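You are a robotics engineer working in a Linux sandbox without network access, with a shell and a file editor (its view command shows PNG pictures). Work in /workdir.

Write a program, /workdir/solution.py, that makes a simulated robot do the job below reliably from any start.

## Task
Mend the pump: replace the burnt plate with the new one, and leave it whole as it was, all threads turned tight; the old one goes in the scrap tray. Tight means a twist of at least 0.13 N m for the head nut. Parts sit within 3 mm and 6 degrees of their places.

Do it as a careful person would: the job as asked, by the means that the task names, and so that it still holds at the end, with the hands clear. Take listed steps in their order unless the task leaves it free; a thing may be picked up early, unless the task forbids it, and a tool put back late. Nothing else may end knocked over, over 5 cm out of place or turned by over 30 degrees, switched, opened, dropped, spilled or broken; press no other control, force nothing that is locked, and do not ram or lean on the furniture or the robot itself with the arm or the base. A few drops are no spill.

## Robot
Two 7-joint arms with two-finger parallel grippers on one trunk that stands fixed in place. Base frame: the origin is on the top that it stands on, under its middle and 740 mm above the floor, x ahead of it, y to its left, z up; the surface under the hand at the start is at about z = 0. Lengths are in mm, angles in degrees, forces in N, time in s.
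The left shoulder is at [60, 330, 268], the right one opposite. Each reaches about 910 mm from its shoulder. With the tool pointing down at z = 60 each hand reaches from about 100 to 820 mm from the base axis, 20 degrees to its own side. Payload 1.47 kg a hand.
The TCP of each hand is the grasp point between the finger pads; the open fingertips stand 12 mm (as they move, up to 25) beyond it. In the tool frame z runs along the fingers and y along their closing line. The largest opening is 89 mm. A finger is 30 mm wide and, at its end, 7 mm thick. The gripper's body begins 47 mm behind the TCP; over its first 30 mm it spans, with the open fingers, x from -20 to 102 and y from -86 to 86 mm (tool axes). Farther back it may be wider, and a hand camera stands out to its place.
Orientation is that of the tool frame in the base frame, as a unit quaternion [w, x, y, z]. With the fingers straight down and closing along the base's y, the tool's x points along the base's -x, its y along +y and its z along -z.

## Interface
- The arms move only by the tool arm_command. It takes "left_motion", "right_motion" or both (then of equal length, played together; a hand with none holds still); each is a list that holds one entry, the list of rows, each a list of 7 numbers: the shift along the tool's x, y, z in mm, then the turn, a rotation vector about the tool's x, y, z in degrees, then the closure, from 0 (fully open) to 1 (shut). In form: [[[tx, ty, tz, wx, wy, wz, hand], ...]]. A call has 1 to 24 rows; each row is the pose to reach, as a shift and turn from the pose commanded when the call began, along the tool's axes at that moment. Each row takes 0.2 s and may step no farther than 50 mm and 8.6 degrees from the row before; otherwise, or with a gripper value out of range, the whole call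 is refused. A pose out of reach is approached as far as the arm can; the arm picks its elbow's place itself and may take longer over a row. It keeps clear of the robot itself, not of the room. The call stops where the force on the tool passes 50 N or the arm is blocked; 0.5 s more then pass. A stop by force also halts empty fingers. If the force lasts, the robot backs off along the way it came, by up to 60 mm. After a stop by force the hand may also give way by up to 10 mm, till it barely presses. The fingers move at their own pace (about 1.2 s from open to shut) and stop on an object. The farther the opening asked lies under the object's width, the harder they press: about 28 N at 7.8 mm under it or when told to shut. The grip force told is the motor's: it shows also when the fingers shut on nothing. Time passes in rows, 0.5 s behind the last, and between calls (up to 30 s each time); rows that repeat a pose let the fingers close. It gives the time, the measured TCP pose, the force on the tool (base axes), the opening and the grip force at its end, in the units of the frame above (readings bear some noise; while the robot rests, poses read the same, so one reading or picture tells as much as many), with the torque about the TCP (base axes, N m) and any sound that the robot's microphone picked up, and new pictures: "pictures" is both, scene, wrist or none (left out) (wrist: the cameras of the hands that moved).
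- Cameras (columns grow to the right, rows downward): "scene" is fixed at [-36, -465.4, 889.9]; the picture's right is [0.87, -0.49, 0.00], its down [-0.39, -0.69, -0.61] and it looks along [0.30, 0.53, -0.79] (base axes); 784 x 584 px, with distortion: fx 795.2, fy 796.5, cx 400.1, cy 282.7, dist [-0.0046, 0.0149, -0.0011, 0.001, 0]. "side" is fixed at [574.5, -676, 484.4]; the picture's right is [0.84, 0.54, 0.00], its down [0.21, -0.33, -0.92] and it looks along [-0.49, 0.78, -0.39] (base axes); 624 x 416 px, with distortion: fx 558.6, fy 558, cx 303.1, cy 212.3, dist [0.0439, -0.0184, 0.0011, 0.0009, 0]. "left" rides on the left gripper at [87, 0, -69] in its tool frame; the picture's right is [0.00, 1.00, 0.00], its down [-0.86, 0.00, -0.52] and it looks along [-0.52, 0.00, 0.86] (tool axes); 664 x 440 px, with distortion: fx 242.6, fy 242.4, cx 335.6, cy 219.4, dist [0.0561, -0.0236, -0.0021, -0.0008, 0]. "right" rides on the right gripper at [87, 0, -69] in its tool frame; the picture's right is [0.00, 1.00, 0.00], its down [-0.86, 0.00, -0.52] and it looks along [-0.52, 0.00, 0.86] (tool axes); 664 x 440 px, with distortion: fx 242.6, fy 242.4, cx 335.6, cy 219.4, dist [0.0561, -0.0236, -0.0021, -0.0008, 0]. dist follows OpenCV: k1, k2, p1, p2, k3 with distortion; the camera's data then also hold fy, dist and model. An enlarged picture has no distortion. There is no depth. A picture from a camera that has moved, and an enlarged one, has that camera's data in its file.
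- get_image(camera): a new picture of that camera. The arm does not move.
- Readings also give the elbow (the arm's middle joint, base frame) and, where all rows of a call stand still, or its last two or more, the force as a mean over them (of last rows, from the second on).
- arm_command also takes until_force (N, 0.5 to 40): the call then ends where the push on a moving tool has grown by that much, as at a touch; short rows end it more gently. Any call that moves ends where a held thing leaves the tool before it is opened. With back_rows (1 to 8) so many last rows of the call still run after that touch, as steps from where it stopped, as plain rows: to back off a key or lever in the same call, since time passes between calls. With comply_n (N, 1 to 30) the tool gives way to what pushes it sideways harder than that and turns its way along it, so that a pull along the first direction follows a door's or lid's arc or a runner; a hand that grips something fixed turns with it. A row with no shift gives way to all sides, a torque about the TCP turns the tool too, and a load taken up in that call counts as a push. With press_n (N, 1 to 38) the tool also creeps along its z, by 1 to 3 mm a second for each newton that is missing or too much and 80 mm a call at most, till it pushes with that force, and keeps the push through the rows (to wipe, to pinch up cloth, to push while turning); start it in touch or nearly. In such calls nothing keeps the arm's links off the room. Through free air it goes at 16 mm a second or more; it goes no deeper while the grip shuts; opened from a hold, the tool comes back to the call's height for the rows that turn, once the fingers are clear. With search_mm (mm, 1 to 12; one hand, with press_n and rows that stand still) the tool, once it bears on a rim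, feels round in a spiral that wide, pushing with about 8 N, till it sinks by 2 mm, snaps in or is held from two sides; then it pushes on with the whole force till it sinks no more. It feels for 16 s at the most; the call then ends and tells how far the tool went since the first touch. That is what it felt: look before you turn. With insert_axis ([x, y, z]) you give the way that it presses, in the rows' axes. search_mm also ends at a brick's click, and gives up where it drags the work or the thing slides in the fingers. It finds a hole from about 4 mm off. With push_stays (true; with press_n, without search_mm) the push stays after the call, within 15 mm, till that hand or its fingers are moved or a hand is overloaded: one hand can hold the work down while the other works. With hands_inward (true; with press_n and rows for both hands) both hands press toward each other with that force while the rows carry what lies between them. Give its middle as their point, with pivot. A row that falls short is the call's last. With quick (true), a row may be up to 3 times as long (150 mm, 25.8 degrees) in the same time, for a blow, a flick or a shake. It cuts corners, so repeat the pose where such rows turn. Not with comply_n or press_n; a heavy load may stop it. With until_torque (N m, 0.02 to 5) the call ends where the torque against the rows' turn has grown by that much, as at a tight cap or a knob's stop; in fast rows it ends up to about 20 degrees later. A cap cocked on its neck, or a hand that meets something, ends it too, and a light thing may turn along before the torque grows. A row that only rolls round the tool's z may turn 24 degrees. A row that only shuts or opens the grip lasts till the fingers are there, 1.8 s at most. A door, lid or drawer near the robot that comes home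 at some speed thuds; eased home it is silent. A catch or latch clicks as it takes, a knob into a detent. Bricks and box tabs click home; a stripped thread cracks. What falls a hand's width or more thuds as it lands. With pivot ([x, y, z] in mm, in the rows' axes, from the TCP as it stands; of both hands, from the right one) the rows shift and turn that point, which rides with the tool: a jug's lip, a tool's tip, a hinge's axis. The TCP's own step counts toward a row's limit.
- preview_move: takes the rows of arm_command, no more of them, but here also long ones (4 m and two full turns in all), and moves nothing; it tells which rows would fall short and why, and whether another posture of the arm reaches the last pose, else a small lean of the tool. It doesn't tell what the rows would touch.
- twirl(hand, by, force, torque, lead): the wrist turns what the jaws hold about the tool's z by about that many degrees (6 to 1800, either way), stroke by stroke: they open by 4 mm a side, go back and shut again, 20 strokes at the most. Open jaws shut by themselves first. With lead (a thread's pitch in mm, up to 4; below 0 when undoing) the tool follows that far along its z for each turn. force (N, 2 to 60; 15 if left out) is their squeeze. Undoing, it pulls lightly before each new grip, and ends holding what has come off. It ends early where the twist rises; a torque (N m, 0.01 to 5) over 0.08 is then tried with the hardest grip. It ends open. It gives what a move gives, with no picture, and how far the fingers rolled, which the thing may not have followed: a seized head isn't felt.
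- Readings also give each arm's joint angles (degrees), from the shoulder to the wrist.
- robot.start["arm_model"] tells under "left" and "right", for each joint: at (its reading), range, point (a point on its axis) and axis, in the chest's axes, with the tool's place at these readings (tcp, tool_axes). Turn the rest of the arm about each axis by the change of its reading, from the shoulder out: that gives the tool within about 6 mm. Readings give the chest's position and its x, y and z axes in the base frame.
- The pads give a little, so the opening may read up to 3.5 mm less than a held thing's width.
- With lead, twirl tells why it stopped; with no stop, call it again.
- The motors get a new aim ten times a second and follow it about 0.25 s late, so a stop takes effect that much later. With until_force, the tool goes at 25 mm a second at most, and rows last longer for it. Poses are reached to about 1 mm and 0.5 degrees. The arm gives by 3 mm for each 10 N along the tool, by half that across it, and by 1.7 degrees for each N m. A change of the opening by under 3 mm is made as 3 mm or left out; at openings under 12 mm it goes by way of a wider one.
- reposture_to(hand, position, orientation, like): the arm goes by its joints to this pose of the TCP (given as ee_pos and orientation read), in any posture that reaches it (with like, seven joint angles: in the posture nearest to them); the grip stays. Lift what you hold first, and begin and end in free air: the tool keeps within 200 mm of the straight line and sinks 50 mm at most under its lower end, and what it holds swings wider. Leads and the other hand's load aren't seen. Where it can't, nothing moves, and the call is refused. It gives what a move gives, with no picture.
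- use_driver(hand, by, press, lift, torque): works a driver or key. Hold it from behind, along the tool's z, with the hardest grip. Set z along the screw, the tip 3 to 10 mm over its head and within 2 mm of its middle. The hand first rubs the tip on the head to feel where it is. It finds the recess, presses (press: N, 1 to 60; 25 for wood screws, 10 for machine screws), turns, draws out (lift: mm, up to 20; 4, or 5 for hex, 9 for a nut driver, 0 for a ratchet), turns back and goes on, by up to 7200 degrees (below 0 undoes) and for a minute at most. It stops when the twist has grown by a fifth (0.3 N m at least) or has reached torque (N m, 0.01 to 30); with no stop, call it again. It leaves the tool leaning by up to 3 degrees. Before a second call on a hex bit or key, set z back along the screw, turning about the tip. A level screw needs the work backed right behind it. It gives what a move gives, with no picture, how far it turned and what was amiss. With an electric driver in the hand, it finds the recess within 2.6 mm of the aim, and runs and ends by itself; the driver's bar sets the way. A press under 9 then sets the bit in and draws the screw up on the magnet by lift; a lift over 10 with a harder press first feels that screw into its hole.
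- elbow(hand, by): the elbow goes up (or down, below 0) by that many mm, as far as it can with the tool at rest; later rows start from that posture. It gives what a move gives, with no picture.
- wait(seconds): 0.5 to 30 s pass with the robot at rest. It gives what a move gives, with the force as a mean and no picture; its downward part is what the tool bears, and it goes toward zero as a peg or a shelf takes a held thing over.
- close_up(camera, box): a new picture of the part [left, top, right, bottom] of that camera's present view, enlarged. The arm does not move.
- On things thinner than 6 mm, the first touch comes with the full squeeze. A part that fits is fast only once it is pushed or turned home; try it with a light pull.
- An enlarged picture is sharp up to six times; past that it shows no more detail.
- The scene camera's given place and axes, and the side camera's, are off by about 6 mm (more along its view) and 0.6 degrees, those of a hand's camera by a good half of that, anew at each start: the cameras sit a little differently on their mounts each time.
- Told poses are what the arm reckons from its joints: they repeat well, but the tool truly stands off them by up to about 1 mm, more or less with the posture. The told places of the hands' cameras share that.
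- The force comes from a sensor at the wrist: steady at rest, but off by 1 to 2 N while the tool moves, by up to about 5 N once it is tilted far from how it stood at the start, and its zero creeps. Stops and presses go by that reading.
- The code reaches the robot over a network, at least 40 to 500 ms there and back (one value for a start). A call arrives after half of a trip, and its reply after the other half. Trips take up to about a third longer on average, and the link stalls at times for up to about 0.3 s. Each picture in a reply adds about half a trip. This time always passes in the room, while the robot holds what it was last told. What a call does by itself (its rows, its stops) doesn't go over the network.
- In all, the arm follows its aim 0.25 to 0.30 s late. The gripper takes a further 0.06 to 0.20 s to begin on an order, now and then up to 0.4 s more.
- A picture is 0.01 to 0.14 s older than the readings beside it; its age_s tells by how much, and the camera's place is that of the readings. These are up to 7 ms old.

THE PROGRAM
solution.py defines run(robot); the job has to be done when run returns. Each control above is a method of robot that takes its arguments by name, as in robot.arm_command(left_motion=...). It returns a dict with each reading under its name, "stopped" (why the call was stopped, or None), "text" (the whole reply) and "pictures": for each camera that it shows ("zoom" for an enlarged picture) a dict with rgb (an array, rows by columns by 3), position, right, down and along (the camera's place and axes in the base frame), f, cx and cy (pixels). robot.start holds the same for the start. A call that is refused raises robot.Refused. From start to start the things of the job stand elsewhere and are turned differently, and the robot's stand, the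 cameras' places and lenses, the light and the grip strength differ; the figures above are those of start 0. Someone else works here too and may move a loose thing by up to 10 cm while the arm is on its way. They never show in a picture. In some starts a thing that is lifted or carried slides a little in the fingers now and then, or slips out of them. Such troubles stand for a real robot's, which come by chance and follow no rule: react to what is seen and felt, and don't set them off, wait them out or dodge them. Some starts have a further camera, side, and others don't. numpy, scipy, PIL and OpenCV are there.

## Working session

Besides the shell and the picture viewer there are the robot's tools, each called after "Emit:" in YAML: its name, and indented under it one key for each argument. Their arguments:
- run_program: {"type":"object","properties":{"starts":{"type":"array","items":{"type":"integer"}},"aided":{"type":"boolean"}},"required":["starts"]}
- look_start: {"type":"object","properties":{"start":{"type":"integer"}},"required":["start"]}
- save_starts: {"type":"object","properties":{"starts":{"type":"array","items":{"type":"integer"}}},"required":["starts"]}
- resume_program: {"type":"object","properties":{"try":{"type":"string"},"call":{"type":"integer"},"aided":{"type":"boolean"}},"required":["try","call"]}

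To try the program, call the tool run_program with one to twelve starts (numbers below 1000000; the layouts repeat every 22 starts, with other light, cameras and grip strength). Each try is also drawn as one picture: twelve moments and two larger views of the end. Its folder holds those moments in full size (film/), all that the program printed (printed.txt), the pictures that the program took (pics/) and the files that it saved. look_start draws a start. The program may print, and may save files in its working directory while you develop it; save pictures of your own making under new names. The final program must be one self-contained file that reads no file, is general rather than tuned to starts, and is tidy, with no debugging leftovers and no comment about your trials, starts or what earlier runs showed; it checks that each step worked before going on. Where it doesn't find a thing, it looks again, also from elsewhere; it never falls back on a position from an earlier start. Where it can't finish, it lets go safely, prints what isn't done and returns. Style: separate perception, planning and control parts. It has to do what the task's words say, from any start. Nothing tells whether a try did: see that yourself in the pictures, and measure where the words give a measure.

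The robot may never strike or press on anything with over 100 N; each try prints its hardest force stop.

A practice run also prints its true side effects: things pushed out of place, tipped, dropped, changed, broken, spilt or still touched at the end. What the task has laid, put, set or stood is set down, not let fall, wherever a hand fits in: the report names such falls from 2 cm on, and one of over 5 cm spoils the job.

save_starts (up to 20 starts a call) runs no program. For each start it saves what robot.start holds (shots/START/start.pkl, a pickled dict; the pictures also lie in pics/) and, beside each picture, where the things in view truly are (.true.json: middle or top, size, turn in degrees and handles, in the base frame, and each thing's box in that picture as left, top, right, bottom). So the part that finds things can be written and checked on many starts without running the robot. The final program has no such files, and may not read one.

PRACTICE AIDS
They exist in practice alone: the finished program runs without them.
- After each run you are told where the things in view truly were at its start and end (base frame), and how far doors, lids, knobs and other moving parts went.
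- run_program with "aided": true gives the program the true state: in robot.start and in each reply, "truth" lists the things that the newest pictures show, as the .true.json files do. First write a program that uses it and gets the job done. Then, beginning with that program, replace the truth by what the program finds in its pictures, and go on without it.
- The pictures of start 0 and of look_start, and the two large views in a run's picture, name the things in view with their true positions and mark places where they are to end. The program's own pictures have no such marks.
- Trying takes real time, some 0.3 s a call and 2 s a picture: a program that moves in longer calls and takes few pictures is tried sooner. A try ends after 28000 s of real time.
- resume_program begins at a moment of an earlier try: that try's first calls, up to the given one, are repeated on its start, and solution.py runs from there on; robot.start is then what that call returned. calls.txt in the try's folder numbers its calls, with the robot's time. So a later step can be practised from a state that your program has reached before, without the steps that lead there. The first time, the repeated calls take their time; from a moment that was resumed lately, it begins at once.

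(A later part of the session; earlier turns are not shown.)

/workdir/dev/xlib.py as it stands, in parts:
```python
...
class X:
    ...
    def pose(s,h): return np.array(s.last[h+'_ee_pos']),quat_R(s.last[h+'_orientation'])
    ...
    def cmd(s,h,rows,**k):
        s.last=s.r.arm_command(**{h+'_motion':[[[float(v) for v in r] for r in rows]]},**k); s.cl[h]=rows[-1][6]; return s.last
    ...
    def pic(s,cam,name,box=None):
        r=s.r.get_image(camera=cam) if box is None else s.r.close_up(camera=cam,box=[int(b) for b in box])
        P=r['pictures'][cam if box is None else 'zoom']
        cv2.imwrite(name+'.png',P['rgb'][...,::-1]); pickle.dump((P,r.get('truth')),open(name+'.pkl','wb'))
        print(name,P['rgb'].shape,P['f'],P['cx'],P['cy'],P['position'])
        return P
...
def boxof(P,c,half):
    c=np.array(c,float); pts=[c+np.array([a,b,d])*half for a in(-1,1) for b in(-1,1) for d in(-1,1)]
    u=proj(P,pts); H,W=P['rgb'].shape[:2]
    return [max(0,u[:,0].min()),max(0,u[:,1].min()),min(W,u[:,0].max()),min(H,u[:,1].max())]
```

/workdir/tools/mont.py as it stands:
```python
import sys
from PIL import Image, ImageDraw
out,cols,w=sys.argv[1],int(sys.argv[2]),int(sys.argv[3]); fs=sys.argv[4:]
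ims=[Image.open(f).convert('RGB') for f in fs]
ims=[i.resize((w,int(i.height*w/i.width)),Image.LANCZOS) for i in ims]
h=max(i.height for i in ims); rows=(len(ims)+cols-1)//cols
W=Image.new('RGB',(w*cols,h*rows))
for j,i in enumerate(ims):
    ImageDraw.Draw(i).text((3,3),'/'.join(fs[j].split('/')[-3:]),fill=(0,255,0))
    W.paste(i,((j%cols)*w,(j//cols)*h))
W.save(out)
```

View /workdir/view/a.png

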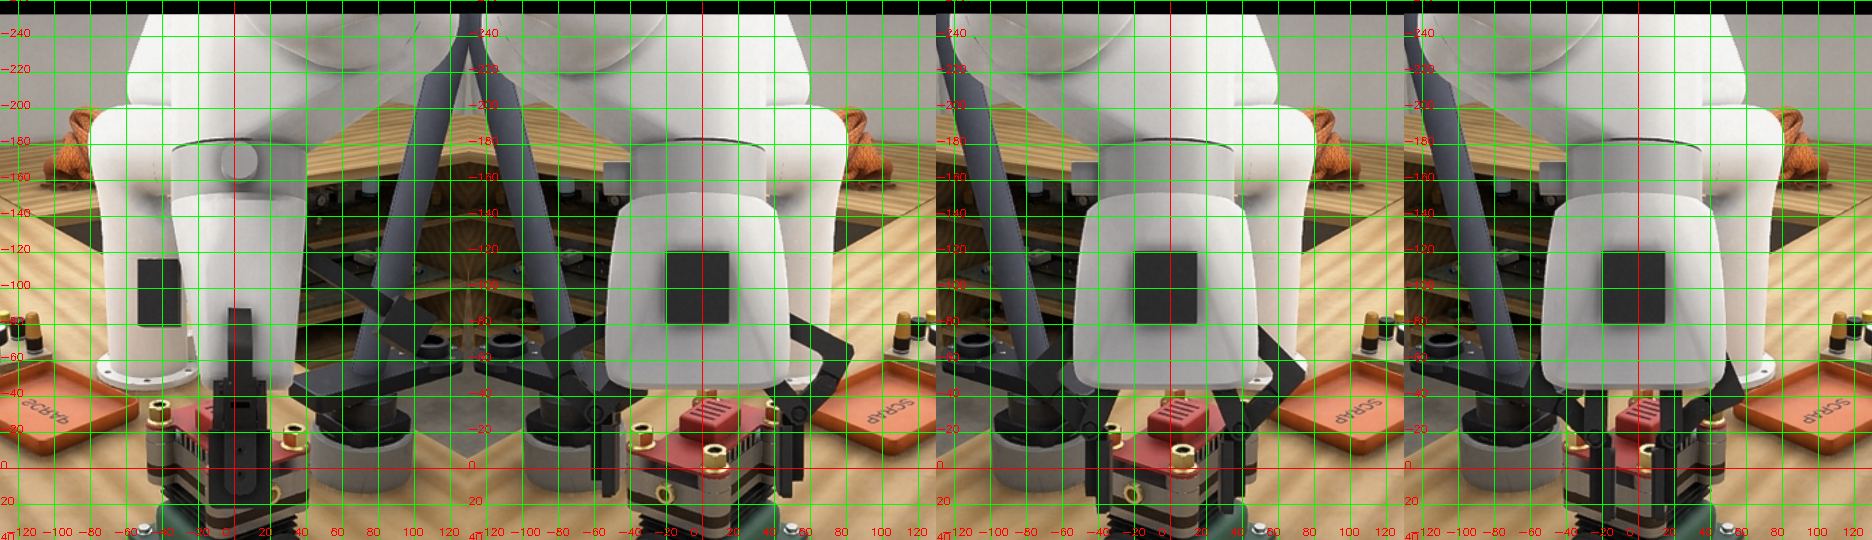

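View /workdir/runs/006_start0/film.png

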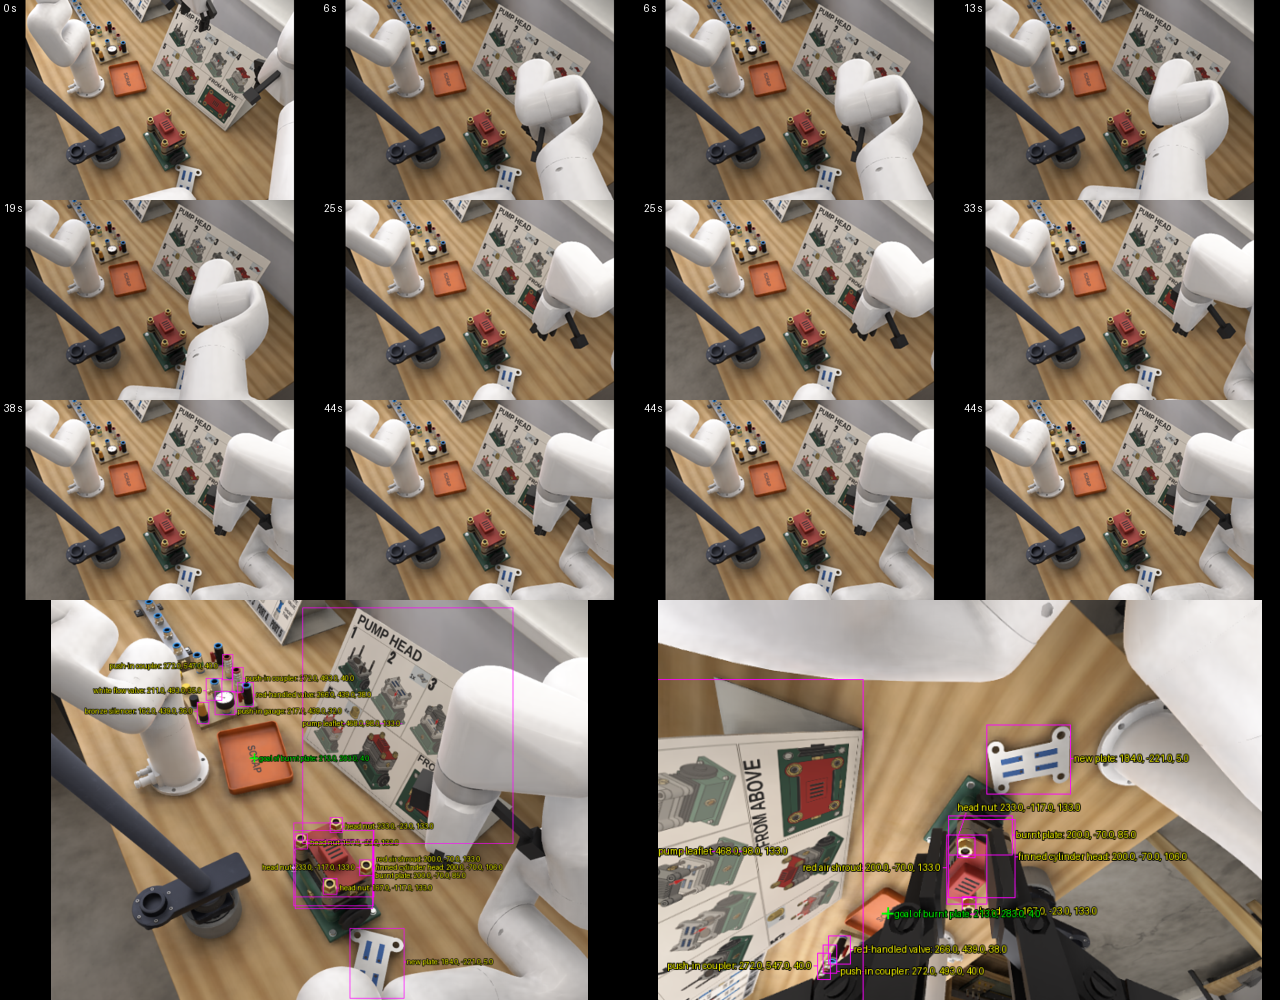

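```bash
cd /workdir; python3 tools/mont.py view/b.png 4 480 shots/{1,2,3,5,7,8,11,14,21,24,29,38}/pics/000_side.png
```

```text
(no output)
```

View /workdir/view/b.png

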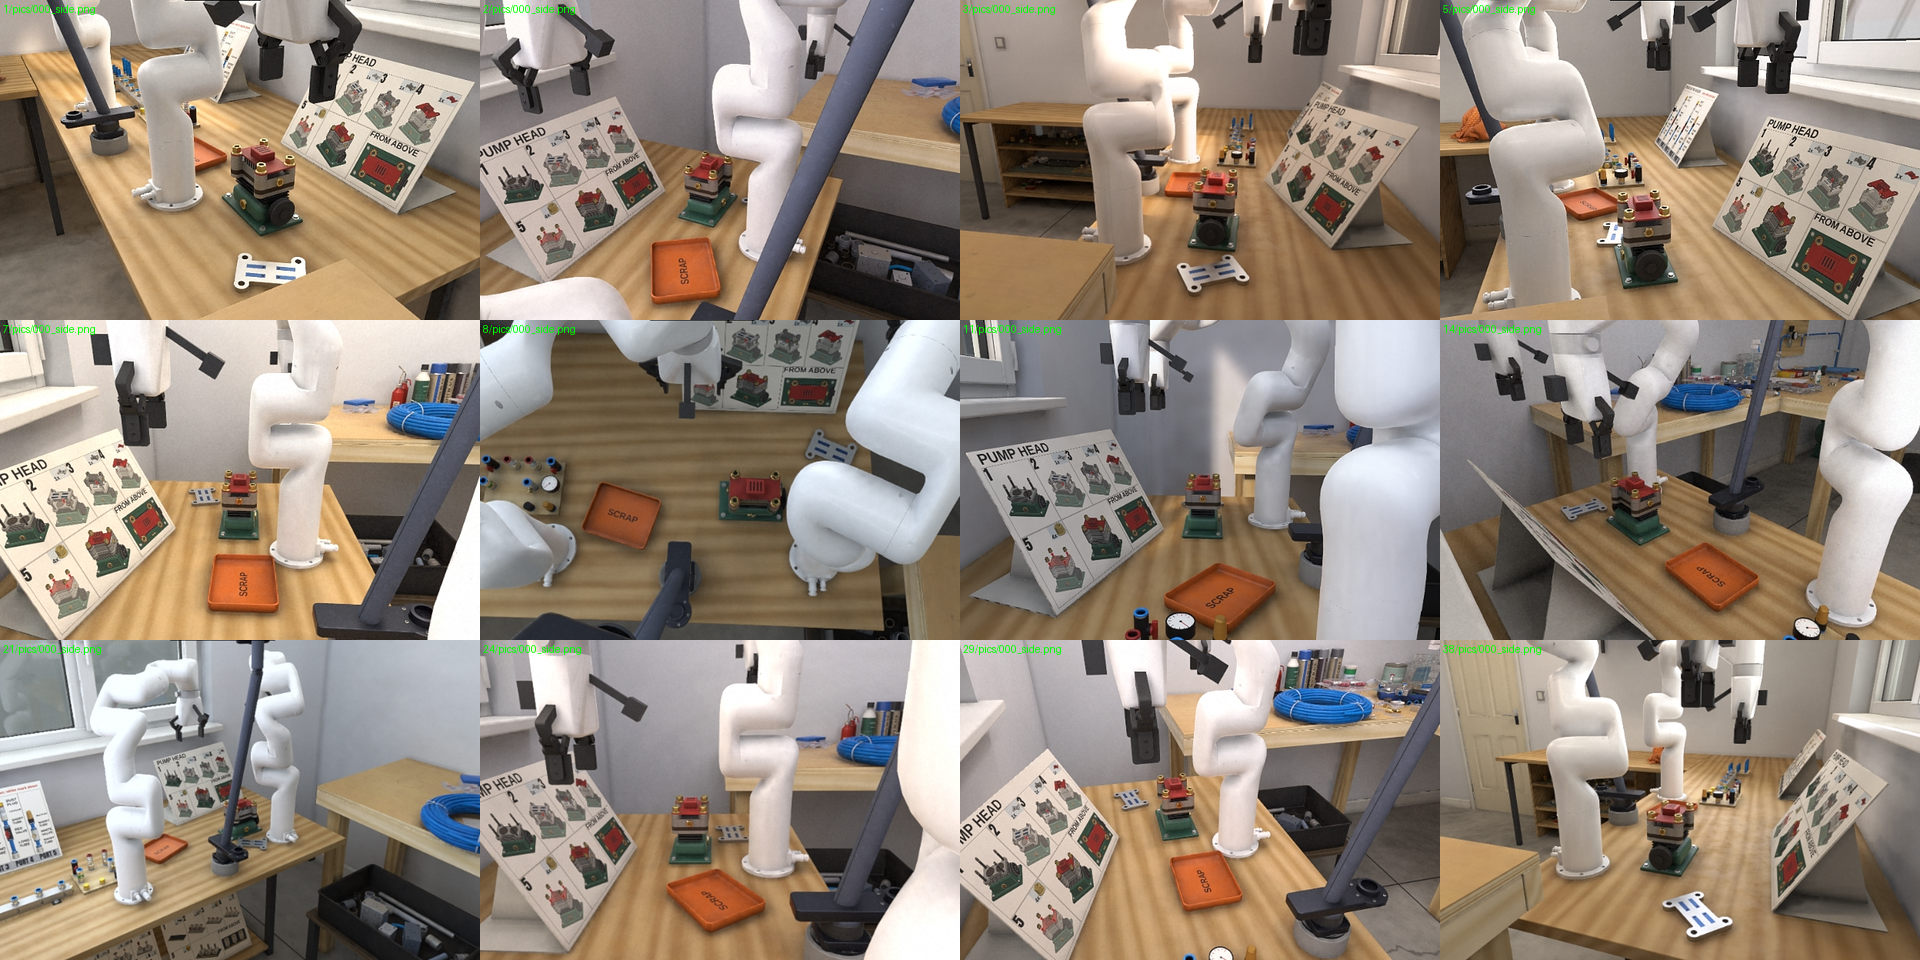

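```bash
cd /workdir; cat > dev/ylib.py <<'E'
def wrap(a): return (a+180)%360-180
def frame(hd): return Rot.from_euler('z',hd,degrees=True).as_matrix()@np.diag([1.,-1,-1])
class Y(X):
    def __init__(s,robot):
        super().__init__(robot)
        s.base={'left':np.array([60,330.]),'right':np.array([60,-330.])}; s.sg={'left':1,'right':-1}
        for h in s.cl: s.cl[h]=1-s.last[h+'_width']/89 if s.last[h+'_gripper_force']<5 else 1
    def show(s,h,tag=''):
        r=s.last; p,R=s.pose(h)
        extra=[l for l in r['text'].split('\n') if not l.startswith(('t:','left_','right_','chest')) and 'joints allow' not in l]
        print(tag,'t',r['t'],'p',p,'hd %.1f psi %.0f'%(s.hd(h),s.psi(h)),'F',r[h+'_force'],'T',r[h+'_torque'],'w',r[h+'_width'],'gf',r[h+'_gripper_force'],'J',np.round(r[h+'_joint angles']).astype(int),'el',np.round(r[h+'_elbow']).astype(int),[e[:150] for e in extra] or '')
    def hd(s,h): R=s.pose(h)[1]; return math.degrees(math.atan2(R[1,0],R[0,0]))
    def az(s,h,p): d=np.array(p[:2])-s.base[h]; return math.degrees(math.atan2(d[1],d[0]))
    def psi(s,h):
        j=s.sg[h]*s.last[h+'_joint angles'][6]; return j+wrap(s.hd(h)-s.az(h,s.pose(h)[0])-j)
    def path(s,h,pts,start=None):
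        p=s.pose(h)[0]; hd=s.az(h,p)+s.psi(h); out=[]
        for q,psi in pts:
            q=np.array(q,float); h1=s.az(h,q)+psi
            n=max(1,math.ceil(np.linalg.norm(q-p)/42),math.ceil(abs(h1-hd)/7.8))
            out+=[(p+(q-p)*i/n,hd+(h1-hd)*i/n) for i in range(1,n+1)]
            p,hd=q,h1
        return out
    def rows(s,h,poses,c):
        p0,R0=s.pose(h); 
        return [list(R0.T@(p-p0))+list(Rot.from_matrix(R0.T@frame(a)).as_rotvec(degrees=True))+[c] for p,a in poses]
    def go(s,h,q,psi=None,hd=None,cl=None,fine=0,**k):
        if psi is None: psi=s.psi(h) if hd is None else wrap(hd-s.az(h,q))
        P=s.path(h,[(q,psi)]); c=s.cl[h] if cl is None else cl
        for i in range(0,len(P),20):
            s.cmd(h,s.rows(h,P[i:i+20],c),**k)
            if s.last['stopped']: break
        s.show(h,'go')
        for i in range(fine):
            s.cmd(h,s.rows(h,P[-1:],c)); s.show(h,'  fine')
    def preview(s,h,rows):
        return s.r.preview_move(**{h+'_motion':[[[float(v) for v in r] for r in rows]]})['text']
    def truth(s,name):
        return [t for t in s.r.start['truth'] if t['name']==name]
E
cat > dev/e5.py <<'E'
def run(robot):
    x=Y(robot); h='right'
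    pump=x.truth('red air shroud')[0]['centre']; 
    x.go('left',[370,130,390],0); x.pic('left','ov_l0')
    x.go('left',[300,480,400],0)
    p=x.pose(h)[0]
    x.go(h,[p[0],p[1],390],0)
    for i,dy in enumerate((-200,0,220)):
        x.go(h,[370,pump[1]+dy,380],hd=0); x.pic(h,'ov_r%d'%i)
    x.pic('scene','ov_s'); x.pic('side','ov_d')
    tr=x.r.get_image(camera=h)['truth']
    for i,psi in enumerate((-100,0,100)):
        q=np.array([pump[0],pump[1],235.]); a=math.radians(x.az(h,q)+psi)
        q[:2]-=15*np.array([math.cos(a),math.sin(a)])
        x.go(h,q,psi,fine=2); P=x.pic(h,'cal%d'%i)
        x.pic(h,'calz%d'%i,boxof(P,[pump[0],pump[1],135],np.array([45,60,8])))
    nuts=[np.array([pump[0]+a,pump[1]+b,175.]) for a in(-33,33) for b in(-47,47)]
    n=min(nuts,key=lambda n:np.linalg.norm(n[:2]-x.base[h]))
    x.go(h,[pump[0],pump[1],200],0,cl=0.65)
    x.go(h,n,0)
    print('r',np.linalg.norm(n[:2]-x.base[h]))
    for sg in(1,-1):
        print(sg,x.preview(h,[[0,0,20,0,0,sg*20*i,0.65] for i in range(8)]))
    x.go(h,[pump[0],pump[1],250],0)
    pl=x.truth('new plate')
    if pl:
        c=np.array(pl[0]['centre']); print('plate r',np.linalg.norm(c[:2]-x.base[h]))
        x.go(h,[c[0]*0.5+pump[0]*0.5+50,c[1]*0.5+pump[1]*0.5,250],0,cl=0.25)
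        for hd in (pl[0]['yaw'],pl[0]['yaw']+180):
            psi=wrap(hd-x.az(h,c)); a=x.az(h,c)+psi
            P=[(np.array([c[0],c[1],z]),a) for z in(250,200,150,100,60,22)]
            print('psi',psi,x.preview(h,x.rows(h,P,0.25)))
E
cat dev/xlib.py dev/ylib.py dev/e5.py > solution.py
```

```text
(no output)
```

Emit:
run_program:
  starts: [21,18,10,0,6,1,11,2,5,7,14,3]
  aided: true

```text
start 21: the program ran to its end; ended at 60 s after 37 calls; force stops 0; side effects: none; picture: runs/007_start21/film.png
truly, at the start (base frame, mm): new plate middle [79.0, -189.0, 5.0], turned 48.0 degrees; finned cylinder head middle [200.0, -220.0, 106.0], turned -90.0 degrees; red air shroud middle [200.0, -220.0, 133.0], turned -90.0 degrees; head nut middle [167.0, -173.0, 133.0], turned -90.0 degrees; head nut middle [233.0, -173.0, 133.0], turned -90.0 degrees; head nut middle [167.0, -267.0, 133.0], turned -90.0 degrees; head nut middle [233.0, -267.0, 133.0], turned -90.0 degrees; burnt plate middle [200.0, -220.0, 85.0], turned -90.0 degrees; scrap top [251.0, 125.0, 4.0], turned -70.0 degrees; pump leaflet middle [528.0, -222.0, 133.0], turned -81.0 degrees
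truly, at the end (base frame, mm): new plate middle [79.0, -189.0, 5.0], turned 48.0 degrees; finned cylinder head middle [200.0, -220.0, 106.0], turned -90.0 degrees; red air shroud middle [200.0, -220.0, 133.0], turned -90.0 degrees; head nut middle [167.0, -173.0, 133.0], turned -90.0 degrees; head nut middle [233.0, -173.0, 133.0], turned -90.0 degrees; head nut middle [167.0, -267.0, 133.0], turned -90.0 degrees; head nut middle [233.0, -267.0, 133.0], turned -90.0 degrees; burnt plate middle [200.0, -220.0, 85.0], turned -90.0 degrees; scrap top [251.0, 125.0, 4.0], turned -70.0 degrees; red-handled valve middle [265.0, 451.0, 38.0], turned -90.0 degrees; pump leaflet middle [528.0, -222.0, 133.0], turned -81.0 degrees; push-in coupler middle [272.0, 397.0, 40.0], turned -90.0 degrees; green-banded check valve middle [217.0, 451.0, 35.0], turned -90.0 degrees; push-in coupler middle [272.0, 343.0, 40.0], turned -90.0 degrees; white flow valve middle [211.0, 343.0, 35.0], turned -90.0 degrees; yellow dust plug middle [162.0, 451.0, 20.0], turned -90.0 degrees
 F [0.2, 0.5, 0.2] T [-0.06, 0.02, 0.0] w 88.8 gf 0.1 J [ 25 -71   9 162   8  89 -10] el [-180 -432  412] 
  fine t 39.3 p [ 188.3 -229.5  234.8] hd 38.2 psi 0 F [0.6, 0.4, 0.3] T [-0.06, 0.08, 0.0] w 88.8 gf 0.0 J [ 25 -71   8 162   8  89 -11] el [-180 -432  412] 
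cal1 (440, 664, 3) 242.6 335.6 219.4 [ 257.7 -175.8  304.3]
calz1 (441, 664, 3) 556.5 335.3 335.9 [ 257.6 -175.8  304.3]
go t 44.7 p [ 211.6 -230.4  235.3] hd 133.7 psi 100 F [-0.1, 0.7, 0.3] T [-0.1, -0.01, 0.0] w 88.8 gf 0.1 J [ 54 -68 -14 160 -13  86 -84] el [ -77 -542  427] 
  fine t 46.1 p [ 210.8 -229.3  235.2] hd 133.6 psi 100 F [0.0, 0.3, 1.0] T [-0.04, 0.0, 0.0] w 88.8 gf 0.1 J [ 54 -67 -14 160 -13  86 -84] el [ -75 -540  430] 
  fine t 47.4 p [ 211.9 -230.5  235.2] hd 133.3 psi 100 F [0.0, 0.1, 0.4] T [-0.01, 0.0, 0.0] w 88.8 gf 0.0 J [ 54 -67 -14 160 -13  86 -84] el [ -76 -540  430] 
cal2 (440, 664, 3) 242.6 335.6 219.4 [ 152.4 -166.6  305.2]
calz2 (441, 664, 3) 537.7 328.7 337.1 [ 152.4 -166.6  305.1]
go t 52.6 p [ 199.8 -219.7  199.7] hd 38.1 psi -0 F [-0.4, 0.2, 0.5] T [-0.01, -0.05, 0.01] w 30.8 gf 0.1 J [ 27 -68  10 167   9  80  -9] el [-170 -436  425] 
go t 54.1 p [ 166.4 -267.   174.4] hd 30.5 psi -0 F [0.0, 0.7, 0.3] T [-0.1, 0.0, 0.0] w 30.8 gf 0.1 J [ 22 -88   6 176   6  93  -8] el [-212 -433  330] 
r 124.16923934694937
1 right hand would fall short: row 5, 6, 7, 8 (row 5: the arm would meet the robot's body; short by 0.0 mm and 20.0 degrees; another posture of the arm reaches the last pose)
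-1 right hand would fall short: row 2, 5, 6, 7, 8 (row 2: the arm would meet the robot's body; short by 0.0 mm and 7.0 degrees; another posture of the arm reaches the last pose)
go t 57.0 p [ 200.8 -219.4  250.6] hd 38.2 psi 0 F [0.2, 0.3, 0.2] T [-0.04, 0.03, -0.01] w 30.8 gf 0.1 J [ 24 -66   9 158   8  88 -10] el [-167 -423  437] 
plate r 142.27438279606065
go t 58.8 p [ 188.6 -205.2  249.9] hd 44.0 psi -0 F [0.0, 0.1, 0.7] T [-0.01, -0.01, 0.0] w 66.9 gf 0.0 J [ 28 -66  10 158  10  88 -13] el [-164 -437  433] 
psi -34.32552048310606 right hand would fall short: row 5, 6 (row 5: joint 2, 4 at its end (1 is at the shoulder); short by 36.0 mm and 0.0 degrees; another posture of the arm reaches the last pose)
psi 145.67447951689394 right hand would fall short: row 1, 2, 3, 4, 5, 6 (row 1: the arm would meet the robot's body; short by 10.0 mm and 16.0 degrees; no clear posture reaches the last pose from here; it does with the tool turned by [-10.0, -11.0, 0.0] degrees about the base axes)

start 18: the program ran to its end; ended at 40 s after 37 calls; force stops 0; side effects: none; picture: runs/007_start18/film.png
truly, at the start (base frame, mm): new plate middle [113.0, -213.0, 5.0], turned -176.0 degrees; finned cylinder head middle [200.0, -70.0, 106.0], turned -90.0 degrees; red air shroud middle [200.0, -70.0, 133.0], turned -90.0 degrees; head nut middle [167.0, -23.0, 133.0], turned -90.0 degrees; head nut middle [233.0, -23.0, 133.0], turned -90.0 degrees; head nut middle [167.0, -117.0, 133.0], turned -90.0 degrees; head nut middle [233.0, -117.0, 133.0], turned -90.0 degrees; burnt plate middle [200.0, -70.0, 85.0], turned -90.0 degrees; scrap top [258.0, 245.0, 4.0], turned -116.0 degrees; pump leaflet middle [571.0, -38.0, 133.0], turned -89.0 degrees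; scrap tray middle [258.0, 245.0, 11.0], turned -116.0 degrees
truly, at the end (base frame, mm): new plate middle [113.0, -213.0, 5.0], turned -176.0 degrees; finned cylinder head middle [200.0, -70.0, 106.0], turned -90.0 degrees; red air shroud middle [200.0, -70.0, 133.0], turned -90.0 degrees; head nut middle [167.0, -23.0, 133.0], turned -90.0 degrees; head nut middle [233.0, -23.0, 133.0], turned -90.0 degrees; head nut middle [167.0, -117.0, 133.0], turned -90.0 degrees; head nut middle [233.0, -117.0, 133.0], turned -90.0 degrees; burnt plate middle [200.0, -70.0, 85.0], turned -90.0 degrees; scrap top [258.0, 245.0, 4.0], turned -116.0 degrees; push-in coupler middle [272.0, 493.0, 40.0], turned -90.0 degrees; red-handled valve middle [266.0, 439.0, 38.0], turned -90.0 degrees; push-in coupler middle [272.0, 547.0, 40.0], turned -90.0 degrees; push-in gauge middle [217.0, 439.0, 32.0], turned -90.0 degrees; white flow valve middle [211.0, 493.0, 35.0], turned -90.0 degrees; red-handled valve middle [266.0, 601.0, 38.0], turned -90.0 degrees; bronze silencer middle [162.0, 439.0, 36.0], turned -90.0 degrees
) 559.5 333.0 339.8 [ 259.  -111.9  303.5]
go t 26.7 p [192.6 -83.7 235.9] hd 61.8 psi 0 F [-0.1, 0.2, -0.1] T [-0.02, -0.01, 0.0] w 88.9 gf 0.1 J [ 73 -40  -9 150  -6  70   6] el [  24 -474  526] 
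  fine t 27.6 p [193.4 -82.9 234.8] hd 61.6 psi -0 F [-0.6, 0.6, 0.1] T [-0.06, -0.1, 0.0] w 88.9 gf 0.0 J [ 73 -39  -9 149  -6  70   6] el [  25 -471  528] 
  fine t 28.4 p [193.3 -83.  234.7] hd 61.6 psi -0 F [-0.2, 0.2, -0.1] T [-0.02, -0.02, 0.0] w 88.9 gf 0.0 J [ 73 -39  -9 149  -6  70   6] el [  24 -471  528] 
cal1 (440, 664, 3) 242.6 335.6 219.4 [235.2  -5.8 303.9]
calz1 (441, 664, 3) 540.4 354.7 334.5 [235.2  -5.8 303.9]
go t 31.9 p [214.  -74.8 235.4] hd 158.7 psi 100 F [-0.4, 0.1, 0.0] T [-0.01, -0.05, 0.0] w 88.9 gf 0.1 J [ 96 -42 -31 146 -21  72 -80] el [ 104 -486  517] 
  fine t 32.7 p [213.8 -74.9 235.1] hd 159.1 psi 100 F [-0.2, -0.1, 0.0] T [0.01, -0.02, 0.0] w 88.9 gf 0.0 J [ 96 -41 -31 146 -21  72 -80] el [ 104 -485  518] 
  fine t 33.5 p [213.9 -74.8 235.1] hd 158.6 psi 100 F [-0.4, -0.1, 0.0] T [0.02, -0.05, 0.0] w 88.9 gf 0.0 J [ 96 -41 -31 146 -21  72 -80] el [ 103 -486  518] 
cal2 (440, 664, 3) 242.6 335.6 219.4 [132.6 -42.9 305.3]
calz2 (441, 664, 3) 633.0 353.4 339.6 [132.5 -42.9 305.3]
go t 37.0 p [200.6 -70.  199.2] hd 61.6 psi -0 F [0.1, 0.0, 0.1] T [0.0, 0.02, 0.0] w 30.8 gf 0.0 J [ 74 -34 -12 152  -8  62   7] el [  37 -450  540] 
go t 38.0 p [ 166.9 -117.5  175. ] hd 63.3 psi 0 F [-0.3, 0.1, -0.1] T [-0.02, -0.03, 0.0] w 30.8 gf 0.1 J [ 74 -48 -11 164  -9  64   8] el [  20 -510  502] 
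r 238.36526592605728
1 every row is in reach
-1 every row is in reach
go t 39.3 p [199.5 -68.9 249.9] hd 62.1 psi 0 F [-0.1, 0.3, 0.0] T [-0.04, -0.02, 0.0] w 30.8 gf 0.1 J [ 75 -36 -10 145  -7  71   6] el [  34 -460  535] 
plate r 128.4445405612866
go t 40.3 p [ 206.1 -142.5  250.4] hd 52.0 psi -0 F [-0.1, 0.3, 0.0] T [-0.05, -0.01, 0.0] w 66.9 gf 0.1 J [ 69 -51 -13 152 -10  78  11] el [   0 -518  491] 
psi 118.37012005387385 right hand would fall short: row 2, 3, 4, 5, 6 (row 2: the arm would meet the robot's body; short by 50.0 mm and 0.0 degrees; no clear posture reaches the last pose from here; it does with the tool turned by [-15.0, -1.0, 0.0] degrees about the base axes)
psi -61.62987994612618 right hand would fall short: row 2, 3, 4, 5, 6 (row 2: the arm would meet the robot's body; short by 20.0 mm and 0.0 degrees; no clear posture reaches the last pose from here; it does with the tool turned by [-15.0, -1.0, 0.0] degrees about the base axes)

start 10: the program ran to its end; ended at 43 s after 37 calls; force stops 0; side effects: none; picture: runs/007_start10/film.png
truly, at the start (base frame, mm): new plate middle [197.0, -367.0, 5.0], turned 64.0 degrees; finned cylinder head middle [250.0, -220.0, 106.0], turned -90.0 degrees; red air shroud middle [250.0, -220.0, 133.0], turned -90.0 degrees; head nut middle [217.0, -173.0, 133.0], turned -90.0 degrees; head nut middle [283.0, -173.0, 133.0], turned -90.0 degrees; head nut middle [217.0, -267.0, 133.0], turned -90.0 degrees; head nut middle [283.0, -267.0, 133.0], turned -90.0 degrees; burnt plate middle [250.0, -220.0, 85.0], turned -90.0 degrees; scrap top [228.0, 115.0, 4.0], turned -113.0 degrees; pump leaflet middle [546.0, -66.0, 133.0], turned -103.0 degrees; scrap tray middle [228.0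, 115.0, 11.0], turned -113.0 degrees
truly, at the end (base frame, mm): new plate middle [197.0, -367.0, 5.0], turned 64.0 degrees; finned cylinder head middle [250.0, -220.0, 106.0], turned -90.0 degrees; red air shroud middle [250.0, -220.0, 133.0], turned -90.0 degrees; head nut middle [217.0, -173.0, 133.0], turned -90.0 degrees; head nut middle [283.0, -173.0, 133.0], turned -90.0 degrees; head nut middle [217.0, -267.0, 133.0], turned -90.0 degrees; head nut middle [283.0, -267.0, 133.0], turned -90.0 degrees; burnt plate middle [250.0, -220.0, 85.0], turned -90.0 degrees; scrap top [228.0, 115.0, 4.0], turned -113.0 degrees; red-handled valve middle [315.0, 451.0, 38.0], turned -90.0 degrees; green-banded check valve middle [267.0, 451.0, 35.0], turned -90.0 degrees; push-in coupler middle [322.0, 397.0, 40.0], turned -90.0 degrees; push-in coupler middle [322.0, 343.0, 40.0], turned -90.0 degrees; yellow dust plug middle [212.0, 451.0, 20.0], turned -90.0 degrees; pump leaflet middle [546.0, -66.0, 133.0], turned -103.0 degrees; white flow valve middle [261.0, 343.0, 35.0], turned -90.0 degrees
7.9 [ 280.1 -286.1  303.9]
go t 28.3 p [ 237.4 -227.6  234.7] hd 30.1 psi 0 F [0.1, 0.1, 0.0] T [-0.02, 0.02, 0.0] w 88.8 gf 0.1 J [ 30 -59   0 159   0  80   0] el [-134 -440  465] 
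  fine t 29.1 p [ 236.8 -228.1  234.9] hd 30.0 psi 0 F [0.1, 0.1, 0.0] T [-0.02, 0.02, 0.01] w 88.8 gf 0.0 J [ 30 -58   1 159   0  80   0] el [-134 -439  466] 
  fine t 30.0 p [ 236.9 -226.6  234.8] hd 30.0 psi -0 F [0.0, 0.2, 0.2] T [-0.03, 0.01, 0.0] w 88.8 gf 0.0 J [ 30 -58   0 158   0  80   0] el [-133 -439  467] 
cal1 (440, 664, 3) 242.6 335.6 219.4 [ 313.4 -183.1  304.3]
calz1 (441, 664, 3) 586.0 326.0 337.6 [ 313.4 -183.1  304.3]
go t 33.6 p [ 259.7 -231.6  236.1] hd 126.3 psi 100 F [0.2, 0.3, 0.2] T [-0.04, 0.04, 0.0] w 88.8 gf 0.1 J [ 56 -59 -22 156 -19  81 -79] el [ -49 -529  461] 
  fine t 34.5 p [ 259.8 -231.5  234.7] hd 126.0 psi 100 F [0.0, 0.1, 0.1] T [-0.02, 0.01, 0.0] w 88.8 gf 0.1 J [ 56 -58 -22 156 -19  81 -79] el [ -48 -526  464] 
  fine t 35.4 p [ 259.8 -231.9  234.7] hd 126.0 psi 100 F [0.1, 0.3, -0.1] T [-0.04, 0.01, 0.0] w 88.8 gf 0.1 J [ 56 -59 -22 156 -19  81 -79] el [ -49 -528  461] 
cal2 (440, 664, 3) 242.6 335.6 219.4 [ 208.  -161.2  304.7]
calz2 (441, 664, 3) 535.0 324.3 333.3 [ 208.  -161.2  304.7]
go t 39.0 p [ 249.5 -219.5  200.3] hd 30.2 psi -0 F [0.2, -0.1, 0.2] T [0.01, 0.03, 0.0] w 30.8 gf 0.0 J [ 31 -54   0 162   0  71   1] el [-116 -436  483] 
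go t 40.1 p [ 217.4 -267.9  174.5] hd 22.3 psi 1 F [0.2, 0.2, 0.5] T [-0.03, 0.02, 0.0] w 30.8 gf 0.0 J [ 26 -71  -4 172  -3  78   3] el [-172 -444  415] 
r 169.1685549976709
1 every row is in reach
-1 every row is in reach
go t 41.6 p [ 250.3 -219.1  250. ] hd 29.9 psi -0 F [0.2, 0.1, 0.1] T [-0.01, 0.02, 0.0] w 30.8 gf 0.1 J [ 31 -54  -1 154   0  80   1] el [-116 -437  483] 
plate r 141.90842117365693
go t 42.9 p [ 273.2 -294.4  250.2] hd 9.6 psi 0 F [-0.2, 0.1, -0.2] T [-0.01, -0.03, 0.0] w 66.8 gf 0.0 J [ 19 -56  -7 155  -6  80   7] el [-140 -405  476] 
psi 79.113473059576 right hand would fall short: row 2, 3, 4, 5, 6 (row 2: the arm would meet the robot's body; short by 19.0 mm and 0.0 degrees; no clear posture reaches the last pose from here; it does with the tool turned by [13.0, 27.0, 0.0] degrees about the base axes)
psi -100.886526940424 right hand would fall short: row 2, 3, 4, 5, 6 (row 2: the arm would meet the robot's body; short by 30.0 mm and 0.0 degrees; no clear posture reaches the last pose from here; it does with the tool turned by [-10.0, 28.0, 0.0] degrees about the base axes)

start 0: the program ran to its end; ended at 48 s after 37 calls; force stops 0; side effects: none; picture: runs/007_start0/film.png
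truly, at the start (base frame, mm): new plate middle [184.0, -221.0, 5.0], turned -135.0 degrees; finned cylinder head middle [200.0, -70.0, 106.0], turned -90.0 degrees; red air shroud middle [200.0, -70.0, 133.0], turned -90.0 degrees; head nut middle [167.0, -23.0, 133.0], turned -90.0 degrees; head nut middle [233.0, -23.0, 133.0], turned -90.0 degrees; head nut middle [167.0, -117.0, 133.0], turned -90.0 degrees; head nut middle [233.0, -117.0, 133.0], turned -90.0 degrees; burnt plate middle [200.0, -70.0, 85.0], turned -90.0 degrees; scrap top [213.0, 283.0, 4.0], turned -104.0 degrees; pump leaflet middle [468.0, 98.0, 133.0], turned -78.0 degrees
truly, at the end (base frame, mm): new plate middle [184.0, -221.0, 5.0], turned -135.0 degrees; finned cylinder head middle [200.0, -70.0, 106.0], turned -90.0 degrees; red air shroud middle [200.0, -70.0, 133.0], turned -90.0 degrees; head nut middle [167.0, -23.0, 133.0], turned -90.0 degrees; head nut middle [233.0, -23.0, 133.0], turned -90.0 degrees; head nut middle [167.0, -117.0, 133.0], turned -90.0 degrees; head nut middle [233.0, -117.0, 133.0], turned -90.0 degrees; burnt plate middle [200.0, -70.0, 85.0], turned -90.0 degrees; scrap top [213.0, 283.0, 4.0], turned -104.0 degrees; push-in coupler middle [272.0, 493.0, 40.0], turned -90.0 degrees; pump leaflet middle [468.0, 98.0, 133.0], turned -78.0 degrees; red-handled valve middle [266.0, 439.0, 38.0], turned -90.0 degrees; push-in coupler middle [272.0, 547.0, 40.0], turned -90.0 degrees; push-in gauge middle [217.0, 439.0, 32.0], turned -90.0 degrees; white flow valve middle [211.0, 493.0, 35.0], turned -90.0 degrees; red-handled valve middle [266.0, 601.0, 38.0], turned -90.0 degrees
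440, 664, 3) 242.6 335.6 219.4 [ 259.6 -112.1  304.9]
calz0 (441, 664, 3) 564.8 333.0 336.4 [ 259.6 -112.1  304.9]
go t 30.2 p [192.5 -82.4 234.8] hd 61.8 psi 0 F [0.0, 0.2, 0.1] T [-0.01, -0.02, 0.0] w 88.8 gf 0.0 J [ 71 -40  -8 150  -5  70   5] el [  20 -471  527] 
  fine t 31.2 p [193.  -83.7 234.5] hd 61.6 psi -0 F [-0.1, -0.1, 0.1] T [0.02, -0.04, 0.01] w 88.8 gf 0.0 J [ 71 -40  -8 150  -5  70   5] el [  20 -472  527] 
  fine t 32.1 p [193.4 -82.7 235.3] hd 61.6 psi -0 F [-0.2, -0.1, -0.1] T [0.01, -0.03, 0.02] w 88.8 gf 0.1 J [ 71 -39  -8 149  -6  70   6] el [  21 -468  529] 
cal1 (440, 664, 3) 242.6 335.6 219.4 [235.3  -5.1 304.5]
calz1 (441, 664, 3) 542.9 358.2 334.0 [235.3  -5.1 304.5]
go t 36.1 p [213.9 -74.8 234.8] hd 158.8 psi 100 F [0.0, 0.1, -0.4] T [-0.03, -0.02, 0.01] w 88.8 gf 0.0 J [ 94 -41 -30 146 -20  72 -81] el [  98 -484  520] 
  fine t 37.1 p [214.  -74.7 234.9] hd 158.7 psi 100 F [-0.2, -0.2, -0.1] T [0.02, -0.03, 0.01] w 88.8 gf 0.0 J [ 94 -41 -30 146 -20  72 -81] el [  98 -484  520] 
  fine t 38.1 p [214.9 -75.1 234.9] hd 159.2 psi 100 F [-0.1, -0.2, -0.2] T [0.02, -0.02, 0.01] w 88.8 gf 0.1 J [ 94 -40 -29 146 -20  72 -82] el [  97 -483  521] 
cal2 (440, 664, 3) 242.6 335.6 219.4 [132.3 -43.1 304.4]
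calz2 (441, 664, 3) 633.4 356.1 344.9 [132.3 -43.1 304.5]
go t 42.0 p [199.4 -69.7 199.8] hd 61.6 psi -0 F [0.1, -0.1, 0.0] T [0.0, 0.01, 0.02] w 30.9 gf 0.1 J [ 73 -34 -10 152  -6  62   6] el [  33 -448  540] 
go t 43.1 p [ 166.9 -117.3  175.2] hd 63.5 psi 0 F [-0.1, -0.2, -0.3] T [0.03, -0.01, 0.02] w 30.9 gf 0.1 J [ 73 -48  -9 164  -8  64   7] el [  13 -508  502] 
r 238.36526592605728
1 every row is in reach
-1 every row is in reach
go t 45.6 p [199.5 -69.9 249.3] hd 61.4 psi -0 F [-0.1, -0.1, -0.1] T [0.0, -0.01, 0.02] w 30.9 gf 0.0 J [ 73 -36  -9 145  -6  71   6] el [  29 -457  535] 
plate r 165.0969412193939
go t 47.7 p [ 243.3 -144.7  249.5] hd 45.4 psi 0 F [-0.2, 0.0, -0.2] T [-0.02, -0.03, 0.02] w 66.9 gf 0.1 J [ 63 -46 -14 150 -10  75  10] el [  -7 -491  509] 
psi -176.3165136108395 right hand would fall short: row 2, 3, 4, 5, 6 (row 2: the arm would meet the robot's body; short by 33.0 mm and 0.0 degrees; no clear posture reaches the last pose from here; it does with the tool turned by [-15.0, 0.0, 0.0] degrees about the base axes)
psi 3.6834863891604925 right hand would fall short: row 6 (row 6: joint 2, 4 at its end (1 is at the shoulder); short by 38.0 mm and 0.0 degrees; another posture of the arm reaches the last pose)

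start 6: the program ran to its end; ended at 44 s after 37 calls; force stops 0; side effects: none; picture: runs/007_start6/film.png
truly, at the start (base frame, mm): new plate middle [101.0, -196.0, 5.0], turned 127.0 degrees; finned cylinder head middle [200.0, -70.0, 106.0], turned -90.0 degrees; red air shroud middle [200.0, -70.0, 133.0], turned -90.0 degrees; head nut middle [167.0, -23.0, 133.0], turned -90.0 degrees; head nut middle [233.0, -23.0, 133.0], turned -90.0 degrees; head nut middle [167.0, -117.0, 133.0], turned -90.0 degrees; head nut middle [233.0, -117.0, 133.0], turned -90.0 degrees; burnt plate middle [200.0, -70.0, 85.0], turned -90.0 degrees; scrap top [83.0, 155.0, 4.0], turned -101.0 degrees; pump leaflet middle [573.0, -24.0, 133.0], turned -91.0 degrees
truly, at the end (base frame, mm): new plate middle [101.0, -196.0, 5.0], turned 127.0 degrees; finned cylinder head middle [200.0, -70.0, 106.0], turned -90.0 degrees; red air shroud middle [200.0, -70.0, 133.0], turned -90.0 degrees; head nut middle [167.0, -23.0, 133.0], turned -90.0 degrees; head nut middle [233.0, -23.0, 133.0], turned -90.0 degrees; head nut middle [167.0, -117.0, 133.0], turned -90.0 degrees; head nut middle [233.0, -117.0, 133.0], turned -90.0 degrees; burnt plate middle [200.0, -70.0, 85.0], turned -90.0 degrees; scrap top [83.0, 155.0, 4.0], turned -101.0 degrees; push-in coupler middle [272.0, 493.0, 40.0], turned -90.0 degrees; red-handled valve middle [266.0, 439.0, 38.0], turned -90.0 degrees; push-in coupler middle [272.0, 547.0, 40.0], turned -90.0 degrees; push-in gauge middle [217.0, 439.0, 32.0], turned -90.0 degrees; white flow valve middle [211.0, 493.0, 35.0], turned -90.0 degrees; red-handled valve middle [266.0, 601.0, 38.0], turned -90.0 degrees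; bronze silencer middle [162.0, 439.0, 36.0], turned -90.0 degrees
3] T [0.02, 0.0, 0.0] w 88.8 gf 0.1 J [ 20 -45  36 146  25  74  75] el [-115 -361  507] 
cal0 (440, 664, 3) 242.6 335.6 219.4 [ 259.  -112.   305.1]
calz0 (441, 664, 3) 565.0 334.1 338.8 [ 259.1 -112.   305. ]
go t 28.0 p [192.7 -83.2 234.7] hd 61.4 psi -0 F [0.2, 0.4, 0.1] T [-0.06, 0.03, 0.0] w 88.8 gf 0.0 J [ 43 -41  15 149  11  70 -10] el [ -60 -425  523] 
  fine t 28.9 p [192.7 -83.3 234.4] hd 62.0 psi 0 F [0.1, 0.2, -0.5] T [-0.03, 0.01, 0.0] w 88.8 gf 0.0 J [ 43 -40  15 149  10  71 -10] el [ -58 -423  525] 
  fine t 29.8 p [192.8 -83.2 235.6] hd 61.5 psi -0 F [0.1, 0.3, -0.2] T [-0.04, 0.01, 0.0] w 88.8 gf 0.1 J [ 43 -41  16 149  10  71 -10] el [ -61 -425  523] 
cal1 (440, 664, 3) 242.6 335.6 219.4 [234.5  -6.3 305.3]
calz1 (441, 664, 3) 542.9 355.8 334.0 [234.5  -6.3 305.2]
go t 33.7 p [214.8 -75.  234.9] hd 159.0 psi 100 F [0.1, 0.0, -0.2] T [-0.01, 0.01, 0.0] w 88.8 gf 0.0 J [ 64 -35  -4 147  -3  68 -98] el [   9 -444  538] 
  fine t 34.7 p [213.9 -74.4 234.9] hd 158.9 psi 100 F [0.1, -0.1, -0.3] T [0.01, 0.01, 0.0] w 88.8 gf 0.0 J [ 64 -35  -4 147  -2  68 -98] el [   9 -444  538] 
  fine t 35.6 p [214.  -74.4 234.9] hd 158.8 psi 100 F [-0.1, -0.1, -0.3] T [0.02, -0.01, 0.0] w 88.8 gf 0.0 J [ 64 -35  -4 147  -2  68 -98] el [   9 -444  538] 
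cal2 (440, 664, 3) 242.6 335.6 219.4 [132.4 -42.4 304.7]
calz2 (441, 664, 3) 636.6 353.6 339.0 [132.4 -42.4 304.7]
go t 39.6 p [200.4 -70.6 199.5] hd 61.6 psi 0 F [0.4, -0.2, 0.3] T [0.03, 0.06, 0.0] w 31.1 gf 0.1 J [ 43 -35  17 152  11  62  -9] el [ -44 -407  536] 
go t 40.7 p [ 166.5 -116.7  175.1] hd 63.4 psi -0 F [0.4, 0.0, -0.4] T [-0.01, 0.07, 0.0] w 31.1 gf 0.0 J [ 47 -49  16 164  13  64 -11] el [ -78 -458  499] 
r 238.36526592605728
1 every row is in reach
-1 every row is in reach
go t 42.4 p [201.5 -70.  250.1] hd 61.7 psi 0 F [0.9, 0.0, 0.6] T [0.01, 0.13, 0.0] w 31.1 gf 0.0 J [ 43 -37  15 144  10  72 -10] el [ -48 -412  533] 
plate r 140.13208055259867
go t 43.5 p [ 200.  -133.2  249.4] hd 54.6 psi 0 F [0.0, -0.2, -0.4] T [0.02, 0.01, 0.0] w 66.4 gf 0.0 J [ 41 -50  11 152   8  77  -9] el [ -92 -447  495] 
psi 54.01254680924404 right hand would fall short: row 5, 6 (row 5: joint 2, 4 at its end (1 is at the shoulder); short by 37.0 mm and 0.0 degrees; another posture of the arm reaches the last pose)
psi -125.98745319075596 right hand would fall short: row 5, 6 (row 5: joint 2, 4, 7 at its end (1 is at the shoulder); short by 37.0 mm and 0.0 degrees; another posture of the arm reaches the last pose)

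start 1: the program ran to its end; ended at 42 s after 36 calls; force stops 0; side effects: none; picture: runs/007_start1/film.png
truly, at the start (base frame, mm): new plate middle [104.0, -653.0, 5.0], turned -36.0 degrees; finned cylinder head middle [200.0, -470.0, 106.0], turned -90.0 degrees; red air shroud middle [200.0, -470.0, 133.0], turned -90.0 degrees; head nut middle [167.0, -423.0, 133.0], turned -90.0 degrees; head nut middle [233.0, -423.0, 133.0], turned -90.0 degrees; head nut middle [167.0, -517.0, 133.0], turned -90.0 degrees; head nut middle [233.0, -517.0, 133.0], turned -90.0 degrees; burnt plate middle [200.0, -470.0, 85.0], turned -90.0 degrees; scrap top [170.0, -162.0, 4.0], turned -80.0 degrees; red-handled valve middle [265.0, 39.0, 38.0], turned -90.0 degrees; push-in gauge middle [217.0, 39.0, 32.0], turned -90.0 degrees; push-in coupler middle [272.0, 93.0, 40.0], turned -90.0 degrees; white flow valve middle [211.0, 93.0, 35.0], turned -90.0 degrees; bronze silencer middle [162.0, 39.0, 36.0], turned -90.0 degrees; push-in coupler middle [272.0, 147.0, 40.0], turned -90.0 degrees; black end cap middle [162.0, 93.0, 23.0], turned -90.0 degrees
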